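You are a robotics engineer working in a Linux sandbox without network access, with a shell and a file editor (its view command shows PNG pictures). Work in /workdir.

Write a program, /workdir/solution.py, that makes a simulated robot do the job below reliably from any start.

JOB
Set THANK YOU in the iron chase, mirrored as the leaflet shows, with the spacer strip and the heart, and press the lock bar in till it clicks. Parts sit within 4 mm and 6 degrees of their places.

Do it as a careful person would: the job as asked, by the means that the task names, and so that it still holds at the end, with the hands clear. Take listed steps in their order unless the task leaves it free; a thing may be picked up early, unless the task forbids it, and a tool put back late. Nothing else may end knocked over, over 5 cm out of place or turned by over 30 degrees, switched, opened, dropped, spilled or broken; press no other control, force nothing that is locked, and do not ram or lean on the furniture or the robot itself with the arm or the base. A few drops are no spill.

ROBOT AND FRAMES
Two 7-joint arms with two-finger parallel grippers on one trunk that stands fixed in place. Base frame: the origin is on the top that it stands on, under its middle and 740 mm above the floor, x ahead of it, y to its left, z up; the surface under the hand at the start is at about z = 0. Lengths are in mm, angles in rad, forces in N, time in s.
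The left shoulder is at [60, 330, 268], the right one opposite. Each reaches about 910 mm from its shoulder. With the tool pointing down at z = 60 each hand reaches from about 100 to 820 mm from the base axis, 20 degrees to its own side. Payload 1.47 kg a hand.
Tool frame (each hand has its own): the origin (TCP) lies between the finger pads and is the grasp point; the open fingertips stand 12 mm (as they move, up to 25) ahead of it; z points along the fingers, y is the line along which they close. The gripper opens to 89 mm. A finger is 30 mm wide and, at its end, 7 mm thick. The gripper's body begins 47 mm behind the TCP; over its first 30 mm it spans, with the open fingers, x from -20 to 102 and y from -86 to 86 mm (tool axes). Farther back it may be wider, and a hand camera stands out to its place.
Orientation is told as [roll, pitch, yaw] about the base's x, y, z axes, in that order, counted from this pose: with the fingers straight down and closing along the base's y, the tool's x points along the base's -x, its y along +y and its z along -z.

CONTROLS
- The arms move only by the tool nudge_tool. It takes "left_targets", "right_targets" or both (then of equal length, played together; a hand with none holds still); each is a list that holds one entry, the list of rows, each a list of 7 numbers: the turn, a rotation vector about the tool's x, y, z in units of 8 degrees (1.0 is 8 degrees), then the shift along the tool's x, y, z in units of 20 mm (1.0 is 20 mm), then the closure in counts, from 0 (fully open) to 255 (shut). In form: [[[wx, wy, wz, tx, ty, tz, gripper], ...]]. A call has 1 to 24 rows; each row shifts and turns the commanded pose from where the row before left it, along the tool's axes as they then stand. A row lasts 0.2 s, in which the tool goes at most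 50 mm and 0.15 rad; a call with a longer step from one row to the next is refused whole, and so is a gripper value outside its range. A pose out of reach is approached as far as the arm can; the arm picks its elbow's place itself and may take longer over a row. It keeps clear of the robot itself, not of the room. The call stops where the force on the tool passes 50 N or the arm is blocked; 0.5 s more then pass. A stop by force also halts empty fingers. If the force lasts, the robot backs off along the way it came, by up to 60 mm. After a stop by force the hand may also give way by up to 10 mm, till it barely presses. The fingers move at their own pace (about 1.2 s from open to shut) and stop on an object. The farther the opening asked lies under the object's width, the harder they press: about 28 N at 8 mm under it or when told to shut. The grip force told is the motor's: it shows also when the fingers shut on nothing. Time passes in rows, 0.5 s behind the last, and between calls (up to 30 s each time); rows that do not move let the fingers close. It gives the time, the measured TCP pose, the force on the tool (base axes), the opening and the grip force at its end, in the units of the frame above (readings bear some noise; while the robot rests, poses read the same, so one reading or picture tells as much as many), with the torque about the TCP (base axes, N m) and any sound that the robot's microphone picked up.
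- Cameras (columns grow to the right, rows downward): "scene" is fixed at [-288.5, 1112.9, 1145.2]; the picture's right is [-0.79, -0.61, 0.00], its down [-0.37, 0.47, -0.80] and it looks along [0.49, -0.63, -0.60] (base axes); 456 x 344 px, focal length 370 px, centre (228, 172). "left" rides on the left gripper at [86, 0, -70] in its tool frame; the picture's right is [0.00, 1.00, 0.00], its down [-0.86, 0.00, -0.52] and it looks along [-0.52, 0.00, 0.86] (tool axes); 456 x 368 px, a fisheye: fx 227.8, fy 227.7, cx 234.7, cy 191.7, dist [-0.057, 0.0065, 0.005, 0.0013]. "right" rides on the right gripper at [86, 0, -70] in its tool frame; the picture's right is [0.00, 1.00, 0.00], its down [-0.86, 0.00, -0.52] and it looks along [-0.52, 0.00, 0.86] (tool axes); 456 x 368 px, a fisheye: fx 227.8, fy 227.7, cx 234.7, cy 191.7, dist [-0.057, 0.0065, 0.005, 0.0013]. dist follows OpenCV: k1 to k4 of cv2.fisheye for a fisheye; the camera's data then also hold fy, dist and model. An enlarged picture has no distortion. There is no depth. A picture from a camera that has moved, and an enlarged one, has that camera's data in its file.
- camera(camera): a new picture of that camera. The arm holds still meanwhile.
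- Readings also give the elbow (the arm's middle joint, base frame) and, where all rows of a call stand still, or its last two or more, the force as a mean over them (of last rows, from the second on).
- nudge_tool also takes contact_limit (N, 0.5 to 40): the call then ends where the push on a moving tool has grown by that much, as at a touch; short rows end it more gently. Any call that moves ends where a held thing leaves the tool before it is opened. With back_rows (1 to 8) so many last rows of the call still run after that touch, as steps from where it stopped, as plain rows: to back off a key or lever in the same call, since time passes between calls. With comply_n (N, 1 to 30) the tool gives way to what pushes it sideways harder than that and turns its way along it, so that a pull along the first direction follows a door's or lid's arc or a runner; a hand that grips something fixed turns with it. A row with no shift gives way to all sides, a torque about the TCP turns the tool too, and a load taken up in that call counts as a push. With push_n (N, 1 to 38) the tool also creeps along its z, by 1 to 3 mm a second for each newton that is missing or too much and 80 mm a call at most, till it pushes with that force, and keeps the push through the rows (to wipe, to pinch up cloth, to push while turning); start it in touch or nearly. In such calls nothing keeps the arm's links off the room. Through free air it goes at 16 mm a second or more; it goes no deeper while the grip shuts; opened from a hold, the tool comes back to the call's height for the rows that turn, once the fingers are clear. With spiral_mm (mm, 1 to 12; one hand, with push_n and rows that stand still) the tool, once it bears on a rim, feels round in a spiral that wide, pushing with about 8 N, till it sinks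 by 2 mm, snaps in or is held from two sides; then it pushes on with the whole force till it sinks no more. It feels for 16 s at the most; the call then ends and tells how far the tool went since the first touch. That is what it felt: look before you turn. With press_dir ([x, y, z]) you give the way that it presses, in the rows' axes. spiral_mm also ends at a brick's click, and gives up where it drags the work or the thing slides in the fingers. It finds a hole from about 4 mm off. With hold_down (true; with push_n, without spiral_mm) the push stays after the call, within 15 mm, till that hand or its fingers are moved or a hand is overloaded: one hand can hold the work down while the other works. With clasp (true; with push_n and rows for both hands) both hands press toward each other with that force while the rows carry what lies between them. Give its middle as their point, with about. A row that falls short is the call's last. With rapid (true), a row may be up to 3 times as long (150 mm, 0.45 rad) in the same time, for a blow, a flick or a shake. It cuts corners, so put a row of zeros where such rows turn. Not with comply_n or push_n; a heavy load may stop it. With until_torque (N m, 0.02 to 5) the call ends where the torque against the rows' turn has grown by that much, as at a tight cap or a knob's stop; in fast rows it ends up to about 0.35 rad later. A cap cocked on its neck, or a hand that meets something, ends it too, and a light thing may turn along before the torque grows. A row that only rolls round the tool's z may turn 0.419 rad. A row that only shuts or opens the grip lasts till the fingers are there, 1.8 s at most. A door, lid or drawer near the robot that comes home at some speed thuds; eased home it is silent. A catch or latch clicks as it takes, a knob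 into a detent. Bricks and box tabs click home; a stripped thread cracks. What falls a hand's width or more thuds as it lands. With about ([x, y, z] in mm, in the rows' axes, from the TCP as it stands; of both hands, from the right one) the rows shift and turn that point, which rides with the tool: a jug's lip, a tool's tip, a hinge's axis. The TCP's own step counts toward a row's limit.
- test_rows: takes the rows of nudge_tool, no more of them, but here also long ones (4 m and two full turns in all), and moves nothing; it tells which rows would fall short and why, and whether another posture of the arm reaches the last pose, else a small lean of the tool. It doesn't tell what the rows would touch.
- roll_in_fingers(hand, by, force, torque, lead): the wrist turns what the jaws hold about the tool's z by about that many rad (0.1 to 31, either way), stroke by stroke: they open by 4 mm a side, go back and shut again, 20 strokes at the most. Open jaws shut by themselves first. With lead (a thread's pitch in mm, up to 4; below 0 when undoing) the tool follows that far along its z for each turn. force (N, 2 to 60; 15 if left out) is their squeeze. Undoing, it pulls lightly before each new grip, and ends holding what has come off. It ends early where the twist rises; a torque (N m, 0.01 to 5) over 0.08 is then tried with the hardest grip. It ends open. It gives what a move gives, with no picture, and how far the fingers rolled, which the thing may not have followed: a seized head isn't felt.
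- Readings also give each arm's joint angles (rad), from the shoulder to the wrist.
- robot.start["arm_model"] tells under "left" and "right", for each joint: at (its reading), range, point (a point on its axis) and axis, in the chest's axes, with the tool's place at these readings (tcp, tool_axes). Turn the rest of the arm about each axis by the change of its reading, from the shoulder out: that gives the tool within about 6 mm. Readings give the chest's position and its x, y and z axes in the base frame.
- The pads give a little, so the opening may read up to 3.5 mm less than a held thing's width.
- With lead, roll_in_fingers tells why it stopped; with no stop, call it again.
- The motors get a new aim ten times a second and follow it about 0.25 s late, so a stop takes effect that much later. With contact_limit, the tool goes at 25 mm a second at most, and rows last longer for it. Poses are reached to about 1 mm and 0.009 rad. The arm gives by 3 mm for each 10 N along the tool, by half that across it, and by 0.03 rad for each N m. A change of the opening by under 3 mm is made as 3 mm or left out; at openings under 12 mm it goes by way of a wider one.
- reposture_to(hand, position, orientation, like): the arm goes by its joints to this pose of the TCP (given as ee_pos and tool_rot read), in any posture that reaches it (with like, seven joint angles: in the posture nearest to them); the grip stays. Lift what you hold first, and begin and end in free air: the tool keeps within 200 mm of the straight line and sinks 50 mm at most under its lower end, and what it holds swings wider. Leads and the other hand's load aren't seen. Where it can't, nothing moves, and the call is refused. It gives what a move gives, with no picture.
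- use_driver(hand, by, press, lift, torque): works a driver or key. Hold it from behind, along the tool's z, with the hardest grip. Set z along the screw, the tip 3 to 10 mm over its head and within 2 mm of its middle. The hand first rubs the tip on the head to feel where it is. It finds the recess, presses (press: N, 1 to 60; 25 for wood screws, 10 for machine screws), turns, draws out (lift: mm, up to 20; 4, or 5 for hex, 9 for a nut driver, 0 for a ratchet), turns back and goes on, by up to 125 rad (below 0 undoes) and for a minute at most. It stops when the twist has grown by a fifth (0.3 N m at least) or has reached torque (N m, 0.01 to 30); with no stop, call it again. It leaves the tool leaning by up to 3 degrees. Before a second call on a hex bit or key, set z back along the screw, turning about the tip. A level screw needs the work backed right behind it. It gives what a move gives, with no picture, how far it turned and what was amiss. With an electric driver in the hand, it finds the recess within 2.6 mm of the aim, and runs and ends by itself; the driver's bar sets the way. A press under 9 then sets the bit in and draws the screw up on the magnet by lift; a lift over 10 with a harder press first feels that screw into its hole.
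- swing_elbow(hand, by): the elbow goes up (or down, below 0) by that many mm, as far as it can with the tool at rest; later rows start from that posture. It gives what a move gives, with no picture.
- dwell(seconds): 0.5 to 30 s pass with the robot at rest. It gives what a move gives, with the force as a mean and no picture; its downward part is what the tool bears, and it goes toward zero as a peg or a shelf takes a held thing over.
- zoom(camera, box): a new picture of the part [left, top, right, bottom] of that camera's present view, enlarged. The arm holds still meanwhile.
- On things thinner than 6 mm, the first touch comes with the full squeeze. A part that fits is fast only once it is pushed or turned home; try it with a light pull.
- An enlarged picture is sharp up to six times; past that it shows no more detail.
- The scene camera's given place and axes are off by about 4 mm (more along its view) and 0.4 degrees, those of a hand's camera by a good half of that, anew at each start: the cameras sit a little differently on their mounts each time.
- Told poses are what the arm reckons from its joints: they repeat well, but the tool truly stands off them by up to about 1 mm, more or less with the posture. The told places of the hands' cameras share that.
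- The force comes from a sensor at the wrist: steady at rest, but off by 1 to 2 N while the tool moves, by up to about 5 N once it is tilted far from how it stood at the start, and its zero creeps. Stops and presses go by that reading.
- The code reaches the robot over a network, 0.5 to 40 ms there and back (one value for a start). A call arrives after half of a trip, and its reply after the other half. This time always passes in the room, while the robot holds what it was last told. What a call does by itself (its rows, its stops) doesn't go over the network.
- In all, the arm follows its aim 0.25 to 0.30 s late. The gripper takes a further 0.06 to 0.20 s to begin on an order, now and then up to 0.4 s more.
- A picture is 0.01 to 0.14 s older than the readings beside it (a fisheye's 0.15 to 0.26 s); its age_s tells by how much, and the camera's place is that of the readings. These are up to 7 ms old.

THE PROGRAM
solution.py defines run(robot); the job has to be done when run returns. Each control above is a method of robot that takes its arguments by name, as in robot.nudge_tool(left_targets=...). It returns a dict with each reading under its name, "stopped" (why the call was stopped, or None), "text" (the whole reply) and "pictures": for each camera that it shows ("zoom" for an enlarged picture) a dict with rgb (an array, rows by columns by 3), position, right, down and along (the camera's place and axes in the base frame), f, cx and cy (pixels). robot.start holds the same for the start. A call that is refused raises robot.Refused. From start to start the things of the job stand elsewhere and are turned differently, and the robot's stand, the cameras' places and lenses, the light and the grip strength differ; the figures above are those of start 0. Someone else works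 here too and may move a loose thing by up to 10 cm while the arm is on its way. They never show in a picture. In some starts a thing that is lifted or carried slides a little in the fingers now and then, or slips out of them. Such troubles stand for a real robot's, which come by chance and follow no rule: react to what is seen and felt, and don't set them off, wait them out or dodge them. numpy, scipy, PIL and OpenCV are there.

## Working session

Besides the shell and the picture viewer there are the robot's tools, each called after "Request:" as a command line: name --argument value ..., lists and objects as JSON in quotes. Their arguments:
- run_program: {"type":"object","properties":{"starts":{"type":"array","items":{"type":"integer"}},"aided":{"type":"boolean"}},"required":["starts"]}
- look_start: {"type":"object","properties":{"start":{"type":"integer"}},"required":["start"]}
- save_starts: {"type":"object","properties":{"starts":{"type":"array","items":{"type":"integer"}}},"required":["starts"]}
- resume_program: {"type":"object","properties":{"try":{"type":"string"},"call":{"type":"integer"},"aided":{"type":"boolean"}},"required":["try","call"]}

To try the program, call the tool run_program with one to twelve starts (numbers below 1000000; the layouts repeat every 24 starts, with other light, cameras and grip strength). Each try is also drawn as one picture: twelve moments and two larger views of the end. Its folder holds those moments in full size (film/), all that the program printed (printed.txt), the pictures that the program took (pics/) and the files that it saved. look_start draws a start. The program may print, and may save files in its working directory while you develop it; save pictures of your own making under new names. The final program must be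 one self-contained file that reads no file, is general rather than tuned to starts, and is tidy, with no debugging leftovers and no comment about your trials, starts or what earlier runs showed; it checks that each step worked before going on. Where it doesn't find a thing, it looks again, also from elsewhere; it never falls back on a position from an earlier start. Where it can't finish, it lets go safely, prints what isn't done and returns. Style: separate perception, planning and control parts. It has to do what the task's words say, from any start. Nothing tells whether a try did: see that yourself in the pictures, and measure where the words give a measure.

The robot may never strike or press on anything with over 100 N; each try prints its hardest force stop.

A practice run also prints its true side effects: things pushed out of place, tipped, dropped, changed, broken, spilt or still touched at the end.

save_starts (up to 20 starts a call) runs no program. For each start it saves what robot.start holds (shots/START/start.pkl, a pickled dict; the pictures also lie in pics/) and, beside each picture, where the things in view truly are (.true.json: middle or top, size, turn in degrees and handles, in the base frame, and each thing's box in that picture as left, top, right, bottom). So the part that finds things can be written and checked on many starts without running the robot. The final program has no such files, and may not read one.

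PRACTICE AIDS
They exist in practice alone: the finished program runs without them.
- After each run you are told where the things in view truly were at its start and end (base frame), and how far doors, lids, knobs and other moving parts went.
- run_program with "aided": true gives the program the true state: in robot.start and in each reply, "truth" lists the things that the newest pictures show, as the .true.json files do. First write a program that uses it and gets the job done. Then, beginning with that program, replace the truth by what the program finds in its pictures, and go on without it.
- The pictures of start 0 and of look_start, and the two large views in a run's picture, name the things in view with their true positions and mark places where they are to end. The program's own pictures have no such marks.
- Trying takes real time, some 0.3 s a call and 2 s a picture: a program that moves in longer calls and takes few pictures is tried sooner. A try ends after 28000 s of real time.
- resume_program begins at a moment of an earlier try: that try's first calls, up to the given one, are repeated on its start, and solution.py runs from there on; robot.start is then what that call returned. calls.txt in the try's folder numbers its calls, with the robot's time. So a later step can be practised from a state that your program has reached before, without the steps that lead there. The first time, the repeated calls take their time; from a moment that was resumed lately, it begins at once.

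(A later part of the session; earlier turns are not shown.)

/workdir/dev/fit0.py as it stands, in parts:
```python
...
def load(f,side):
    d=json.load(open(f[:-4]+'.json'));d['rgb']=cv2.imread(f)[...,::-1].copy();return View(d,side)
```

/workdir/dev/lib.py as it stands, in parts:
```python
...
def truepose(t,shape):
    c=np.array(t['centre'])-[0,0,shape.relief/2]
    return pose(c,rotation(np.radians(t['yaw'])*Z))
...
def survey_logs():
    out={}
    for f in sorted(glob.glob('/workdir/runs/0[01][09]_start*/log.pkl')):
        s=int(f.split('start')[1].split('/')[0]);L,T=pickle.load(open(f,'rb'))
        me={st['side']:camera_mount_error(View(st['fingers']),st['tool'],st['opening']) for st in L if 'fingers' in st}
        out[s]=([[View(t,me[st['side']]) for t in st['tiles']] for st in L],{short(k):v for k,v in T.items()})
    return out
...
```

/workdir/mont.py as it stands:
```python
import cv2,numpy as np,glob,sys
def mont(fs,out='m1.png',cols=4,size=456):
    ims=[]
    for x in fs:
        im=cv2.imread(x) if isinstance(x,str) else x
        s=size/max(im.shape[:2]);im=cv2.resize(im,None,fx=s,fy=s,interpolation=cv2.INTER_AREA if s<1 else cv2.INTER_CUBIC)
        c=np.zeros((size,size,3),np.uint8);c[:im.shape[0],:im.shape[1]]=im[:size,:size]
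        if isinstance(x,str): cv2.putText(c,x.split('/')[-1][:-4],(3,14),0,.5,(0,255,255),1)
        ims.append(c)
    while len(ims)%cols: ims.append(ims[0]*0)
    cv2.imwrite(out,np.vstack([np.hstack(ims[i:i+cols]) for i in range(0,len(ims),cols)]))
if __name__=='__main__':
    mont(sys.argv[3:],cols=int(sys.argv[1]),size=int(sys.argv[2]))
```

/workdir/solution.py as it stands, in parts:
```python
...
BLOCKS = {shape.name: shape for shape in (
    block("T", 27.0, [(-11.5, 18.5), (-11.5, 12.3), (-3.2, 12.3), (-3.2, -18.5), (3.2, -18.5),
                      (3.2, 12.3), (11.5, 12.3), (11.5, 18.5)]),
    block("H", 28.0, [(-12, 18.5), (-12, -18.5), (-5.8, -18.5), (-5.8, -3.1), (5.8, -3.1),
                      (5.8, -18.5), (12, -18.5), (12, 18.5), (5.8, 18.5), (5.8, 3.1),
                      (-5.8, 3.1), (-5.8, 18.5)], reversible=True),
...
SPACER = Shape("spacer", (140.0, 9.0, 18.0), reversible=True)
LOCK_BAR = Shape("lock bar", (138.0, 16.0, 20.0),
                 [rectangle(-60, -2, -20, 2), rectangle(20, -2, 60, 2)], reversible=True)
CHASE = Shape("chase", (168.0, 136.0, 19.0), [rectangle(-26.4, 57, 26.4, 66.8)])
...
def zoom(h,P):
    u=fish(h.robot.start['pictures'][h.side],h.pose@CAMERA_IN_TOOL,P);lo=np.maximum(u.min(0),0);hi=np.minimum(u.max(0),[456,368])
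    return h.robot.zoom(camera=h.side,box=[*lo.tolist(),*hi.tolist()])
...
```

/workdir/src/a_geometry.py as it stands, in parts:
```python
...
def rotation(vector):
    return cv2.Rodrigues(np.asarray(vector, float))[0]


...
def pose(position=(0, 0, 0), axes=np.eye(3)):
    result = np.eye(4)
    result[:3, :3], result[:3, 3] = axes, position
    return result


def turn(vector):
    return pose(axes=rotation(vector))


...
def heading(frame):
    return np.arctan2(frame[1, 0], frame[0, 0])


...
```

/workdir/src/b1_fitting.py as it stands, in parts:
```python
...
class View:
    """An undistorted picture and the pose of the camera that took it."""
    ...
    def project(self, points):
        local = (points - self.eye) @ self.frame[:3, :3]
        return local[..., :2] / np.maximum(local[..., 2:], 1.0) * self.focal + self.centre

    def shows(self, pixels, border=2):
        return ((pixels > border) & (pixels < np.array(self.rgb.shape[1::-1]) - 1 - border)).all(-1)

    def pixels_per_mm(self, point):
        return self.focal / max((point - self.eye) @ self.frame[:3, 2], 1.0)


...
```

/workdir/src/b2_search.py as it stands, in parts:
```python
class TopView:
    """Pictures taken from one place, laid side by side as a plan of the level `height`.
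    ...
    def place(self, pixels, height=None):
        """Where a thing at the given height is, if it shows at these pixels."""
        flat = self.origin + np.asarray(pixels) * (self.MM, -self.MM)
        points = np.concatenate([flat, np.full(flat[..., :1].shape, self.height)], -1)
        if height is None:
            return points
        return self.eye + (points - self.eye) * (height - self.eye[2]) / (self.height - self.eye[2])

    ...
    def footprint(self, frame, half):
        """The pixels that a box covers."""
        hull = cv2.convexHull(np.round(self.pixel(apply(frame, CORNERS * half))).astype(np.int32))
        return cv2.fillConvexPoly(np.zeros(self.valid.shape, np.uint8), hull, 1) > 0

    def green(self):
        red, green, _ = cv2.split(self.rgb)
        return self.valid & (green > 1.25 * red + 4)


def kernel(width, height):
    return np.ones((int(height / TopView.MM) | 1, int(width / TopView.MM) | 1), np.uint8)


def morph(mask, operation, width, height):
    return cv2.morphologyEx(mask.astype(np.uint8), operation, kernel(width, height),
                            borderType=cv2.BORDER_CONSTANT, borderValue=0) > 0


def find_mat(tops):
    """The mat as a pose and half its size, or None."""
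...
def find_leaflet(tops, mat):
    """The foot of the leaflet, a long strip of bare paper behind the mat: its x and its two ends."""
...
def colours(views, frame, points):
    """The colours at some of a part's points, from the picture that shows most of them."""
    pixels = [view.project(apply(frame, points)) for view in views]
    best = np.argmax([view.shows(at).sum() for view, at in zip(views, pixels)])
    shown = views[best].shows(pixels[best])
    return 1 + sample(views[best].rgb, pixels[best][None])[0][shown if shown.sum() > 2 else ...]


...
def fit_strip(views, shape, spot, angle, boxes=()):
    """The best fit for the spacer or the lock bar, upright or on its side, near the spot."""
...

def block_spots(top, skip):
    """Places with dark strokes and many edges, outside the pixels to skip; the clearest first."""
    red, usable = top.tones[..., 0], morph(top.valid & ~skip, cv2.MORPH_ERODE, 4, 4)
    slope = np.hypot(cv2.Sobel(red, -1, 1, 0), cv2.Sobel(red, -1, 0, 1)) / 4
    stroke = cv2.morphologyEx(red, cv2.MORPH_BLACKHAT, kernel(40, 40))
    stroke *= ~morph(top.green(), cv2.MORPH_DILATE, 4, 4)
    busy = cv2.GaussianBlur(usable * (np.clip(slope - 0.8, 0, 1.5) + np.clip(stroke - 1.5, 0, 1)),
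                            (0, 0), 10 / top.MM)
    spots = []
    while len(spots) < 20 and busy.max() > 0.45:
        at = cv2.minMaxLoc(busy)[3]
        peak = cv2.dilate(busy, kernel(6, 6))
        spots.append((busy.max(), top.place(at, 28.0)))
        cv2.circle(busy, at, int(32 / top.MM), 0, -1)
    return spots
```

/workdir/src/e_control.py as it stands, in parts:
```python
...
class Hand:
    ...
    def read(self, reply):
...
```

View /workdir/m1.png

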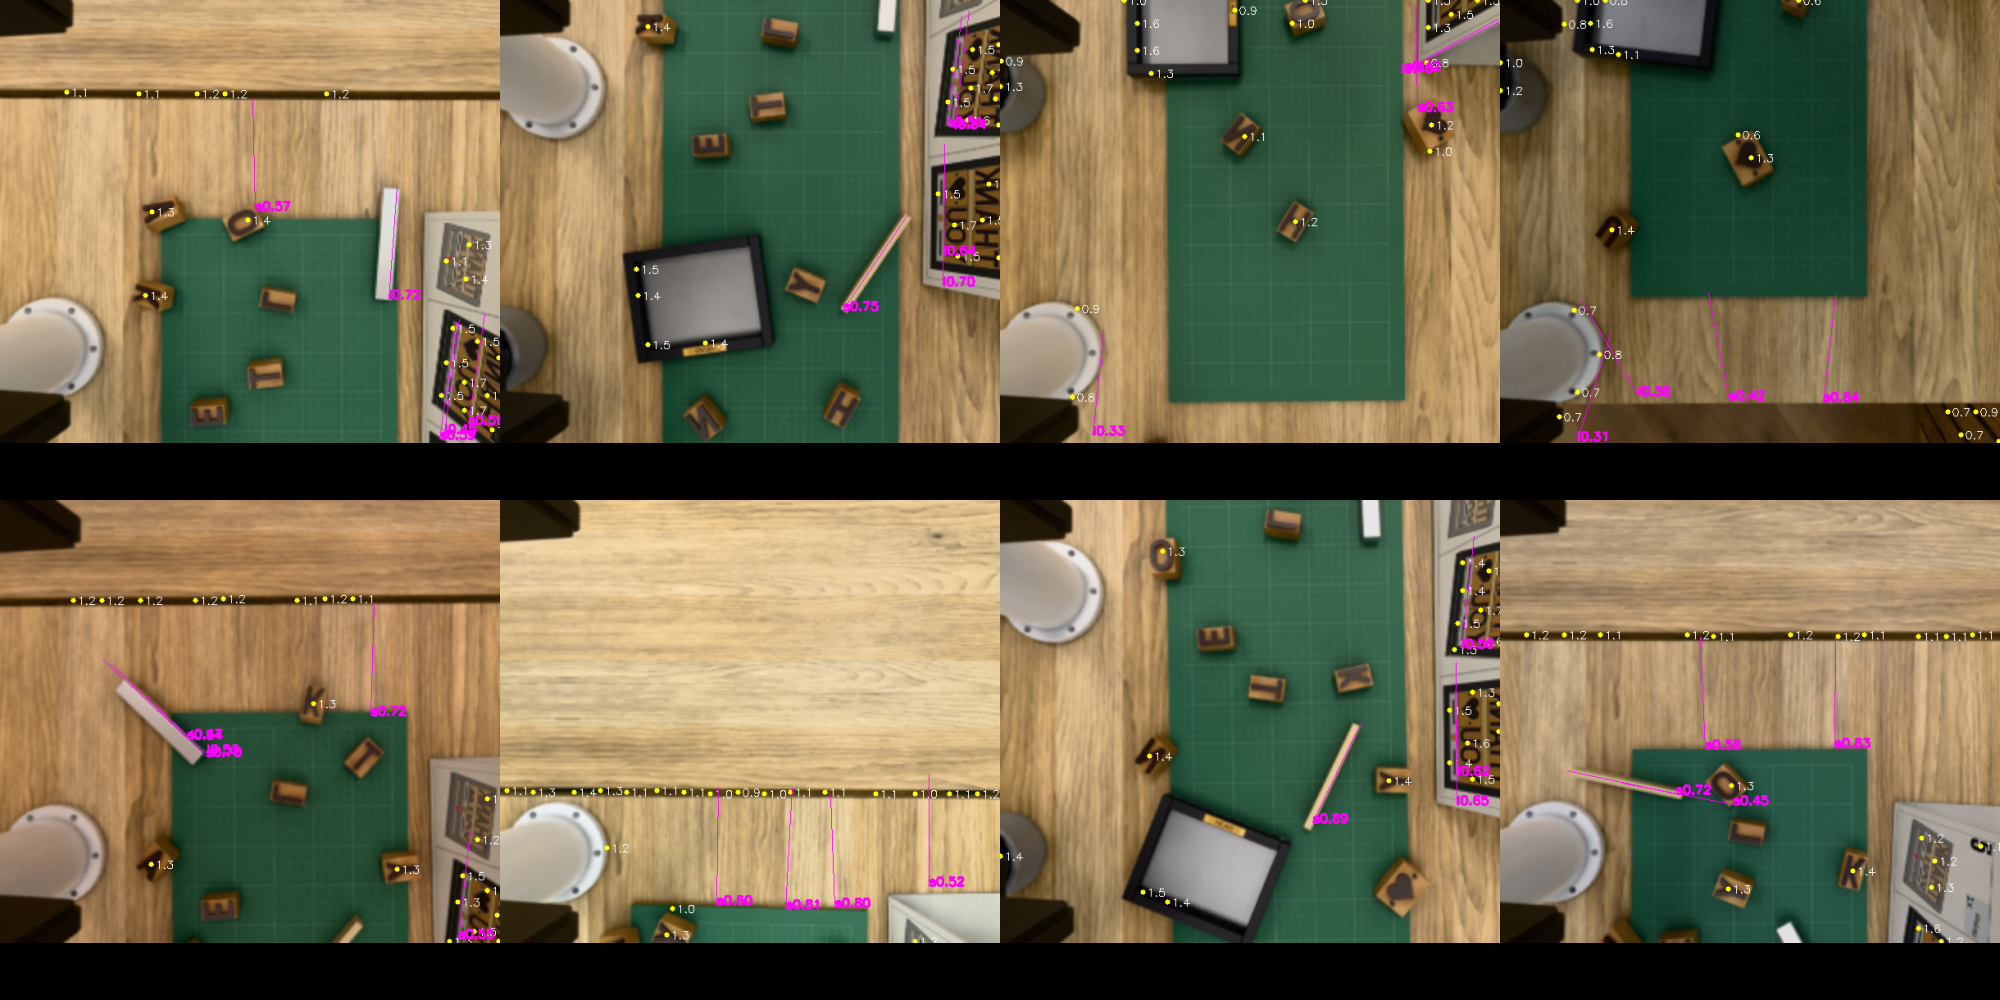

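```bash
cd /workdir; python3 - <<'E'
p='src/b2_search.py';s=open(p).read()
a=s.index('def block_spots')
s=s[:a]+'''def block_spots(top, skip):
    """Places with dark strokes and edges that run all ways, outside the pixels to skip."""
    red, usable = top.tones[..., 0], morph(top.valid & ~skip, cv2.MORPH_ERODE, 4, 4)
    slope = (cv2.Sobel(red, -1, 1, 0) + 1j * cv2.Sobel(red, -1, 0, 1)) / 4
    strength = np.clip(abs(slope) - 0.5, 0, 1.5) * usable
    direction = strength * np.exp(2j * np.angle(slope))
    stroke = cv2.morphologyEx(red, cv2.MORPH_BLACKHAT, kernel(40, 40))
    stroke = np.clip(stroke - 1, 0, 1) * (usable & ~morph(top.green(), cv2.MORPH_DILATE, 4, 4))
    strength, along, across, stroke = (cv2.GaussianBlur(layer, (0, 0), 11 / top.MM) for layer in
                                       (strength, direction.real, direction.imag, stroke))
    busy = np.sqrt(np.maximum(strength - np.hypot(along, across), 0) * np.minimum(stroke, 0.3))
    spots = []
    while len(spots) < 16 and busy.max() > 0.22:
        at = cv2.minMaxLoc(busy)[3]
        spots.append((busy.max(), top.place(at, 28.0)))
        cv2.circle(busy, at, int(30 / top.MM), 0, -1)
    return spots
'''
open(p,'w').write(s)
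E
cat > dev/t6.py <<'E'
exec(open('dev/lib.py').read())
D=survey_logs()
for s in D:
  T=D[s][1];o=[];vals=[];fal=[]
  tops=[TopView(vs,(10,vs[0].eye[1]-270),(620,vs[0].eye[1]+270)) for vs in D[s][0]]
  lf=find_leaflet(tops,find_mat(tops));best={}
  for top in tops:
    top.valid&=~((top.grid[...,0]>lf[0]-8)&(abs(top.grid[...,1]-(lf[1]+lf[2])/2)<(lf[2]-lf[1])/2+40))
    for v,p in block_spots(top,top.footprint(truepose(T['chase'],CHASE),CHASE.half+2)):
        d,n=min((np.linalg.norm(p[:2]-T[n]['centre'][:2]),n) for n in BLOCKS)
        if d<22: best[n]=min(best.get(n,(99,0)),(d,v))
        else: fal.append(v)
  for sh in (SPACER,LOCK_BAR):
    G=truepose(T[sh.name],sh);top=min(tops,key=lambda t:abs(t.eye[1]-G[1,3]))
    f=fit_strip(top.views,sh,G[:3,3]+8*Z,heading(G));F=f.frame
    up=1+np.argmax(abs(F[2,1:3]));c=np.outer(np.linspace(-62,62,32),X)+np.eye(3)[up]*sh.half*np.sign(F[2,up]);w=np.eye(3)[3-up]*(sh.half+2.5)
    m,a,b=[colours(top.views,F,c+k*w) for k in(0,1,-1)];M=np.median(m,0)
    g=np.median(top.rgb[top.green()],0)
    o.append(f"{sh.name[:2]} {f.score:.2f} b/r {M[2]/M[0]:.2f} g/r {M[1]/M[0]:.2f} side {M[2]/np.median(a[:,2]):.2f} {M[2]/np.median(b[:,2]):.2f}")
  print(s,len(best),'dmax %.0f vmin %.2f'%(max(d for d,v in best.values()),min(v for d,v in best.values())),'false',len(fal),*o,'mat b/g %.2f'%(g[2]/g[1]))
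E
python3 dev/t6.py
```

```text
6 11 dmax 17 vmin 0.31 false 34 sp 0.98 b/r 0.73 g/r 0.91 side 6.76 3.55 lo 0.97 b/r 1.08 g/r 1.03 side 4.44 4.65 mat b/g 0.79
25 11 dmax 18 vmin 0.35 false 30 sp 0.99 b/r 0.69 g/r 0.91 side 5.21 3.83 lo 0.98 b/r 1.02 g/r 1.02 side 4.99 7.76 mat b/g 0.72
26 11 dmax 20 vmin 0.35 false 37 sp 0.91 b/r 0.62 g/r 0.86 side 9.08 1.78 lo 0.99 b/r 0.99 g/r 0.98 side 5.39 5.74 mat b/g 0.75
27 11 dmax 18 vmin 0.29 false 35 sp 0.89 b/r 0.67 g/r 0.88 side 3.01 4.43 lo 0.95 b/r 0.96 g/r 0.97 side 4.34 8.42 mat b/g 0.75
28 11 dmax 17 vmin 0.35 false 30 sp 0.92 b/r 0.65 g/r 0.88 side 2.90 2.74 lo 0.98 b/r 0.93 g/r 0.98 side 3.68 6.42 mat b/g 0.71
29 11 dmax 19 vmin 0.36 false 32 sp 0.96 b/r 0.63 g/r 0.85 side 4.45 3.14 lo 0.94 b/r 0.95 g/r 0.96 side 4.75 5.41 mat b/g 0.71
31 11 dmax 16 vmin 0.34 false 31 sp 0.87 b/r 0.70 g/r 0.89 side 3.82 2.26 lo 0.96 b/r 1.02 g/r 0.99 side 4.78 6.89 mat b/g 0.78
32 11 dmax 16 vmin 0.35 false 33 sp 0.96 b/r 0.58 g/r 0.81 side 4.15 4.29 lo 0.74 b/r 0.85 g/r 0.90 side 4.98 3.46 mat b/g 0.67
33 11 dmax 18 vmin 0.32 false 25 sp 1.00 b/r 0.66 g/r 0.88 side 4.25 4.26 lo 0.74 b/r 1.00 g/r 1.00 side 12.59 4.86 mat b/g 0.73
34 11 dmax 17 vmin 0.33 false 33 sp 0.75 b/r 0.64 g/r 0.87 side 2.98 3.02 lo 0.71 b/r 0.96 g/r 0.99 side 3.06 5.62 mat b/g 0.73
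35 11 dmax 19 vmin 0.36 false 33 sp 0.89 b/r 0.69 g/r 0.90 side 3.69 8.43 lo 0.98 b/r 0.99 g/r 0.99 side 8.31 3.31 mat b/g 0.75
36 11 dmax 20 vmin 0.36 false 36 sp 0.95 b/r 0.69 g/r 0.90 side 2.25 3.35 lo 0.88 b/r 0.97 g/r 0.98 side 4.14 7.81 mat b/g 0.76
37 11 dmax 17 vmin 0.35 false 31 sp 0.80 b/r 0.70 g/r 0.90 side 3.74 3.05 lo 0.66 b/r 1.02 g/r 1.02 side 4.74 3.79 mat b/g 0.77
```

```bash
cd /workdir; cat > dev/t7.py <<'E'
exec(open('dev/lib.py').read())
fs=sorted(glob.glob('runs/005_start0/pics/*zoom.png'));ims=[]
G=pose([399,413,16],rotation(np.radians(89)*Z))@turn(np.pi/2*X)
for f in fs:
    d=json.load(open(f[:-4]+'.json'));d['rgb']=cv2.imread(f)[...,::-1].copy();v=View(d)
    if v.shows(v.project(G[:3,3][None]),60)[0] and v.pixels_per_mm(G[:3,3])>1.5: ims.append(f)
mont(ims[:4],cols=4,size=456);print(ims)
E
python3 dev/t7.py
```

```text
['runs/005_start0/pics/022_zoom.png', 'runs/005_start0/pics/023_zoom.png', 'runs/005_start0/pics/025_zoom.png', 'runs/005_start0/pics/026_zoom.png', 'runs/005_start0/pics/029_zoom.png', 'runs/005_start0/pics/030_zoom.png']
```

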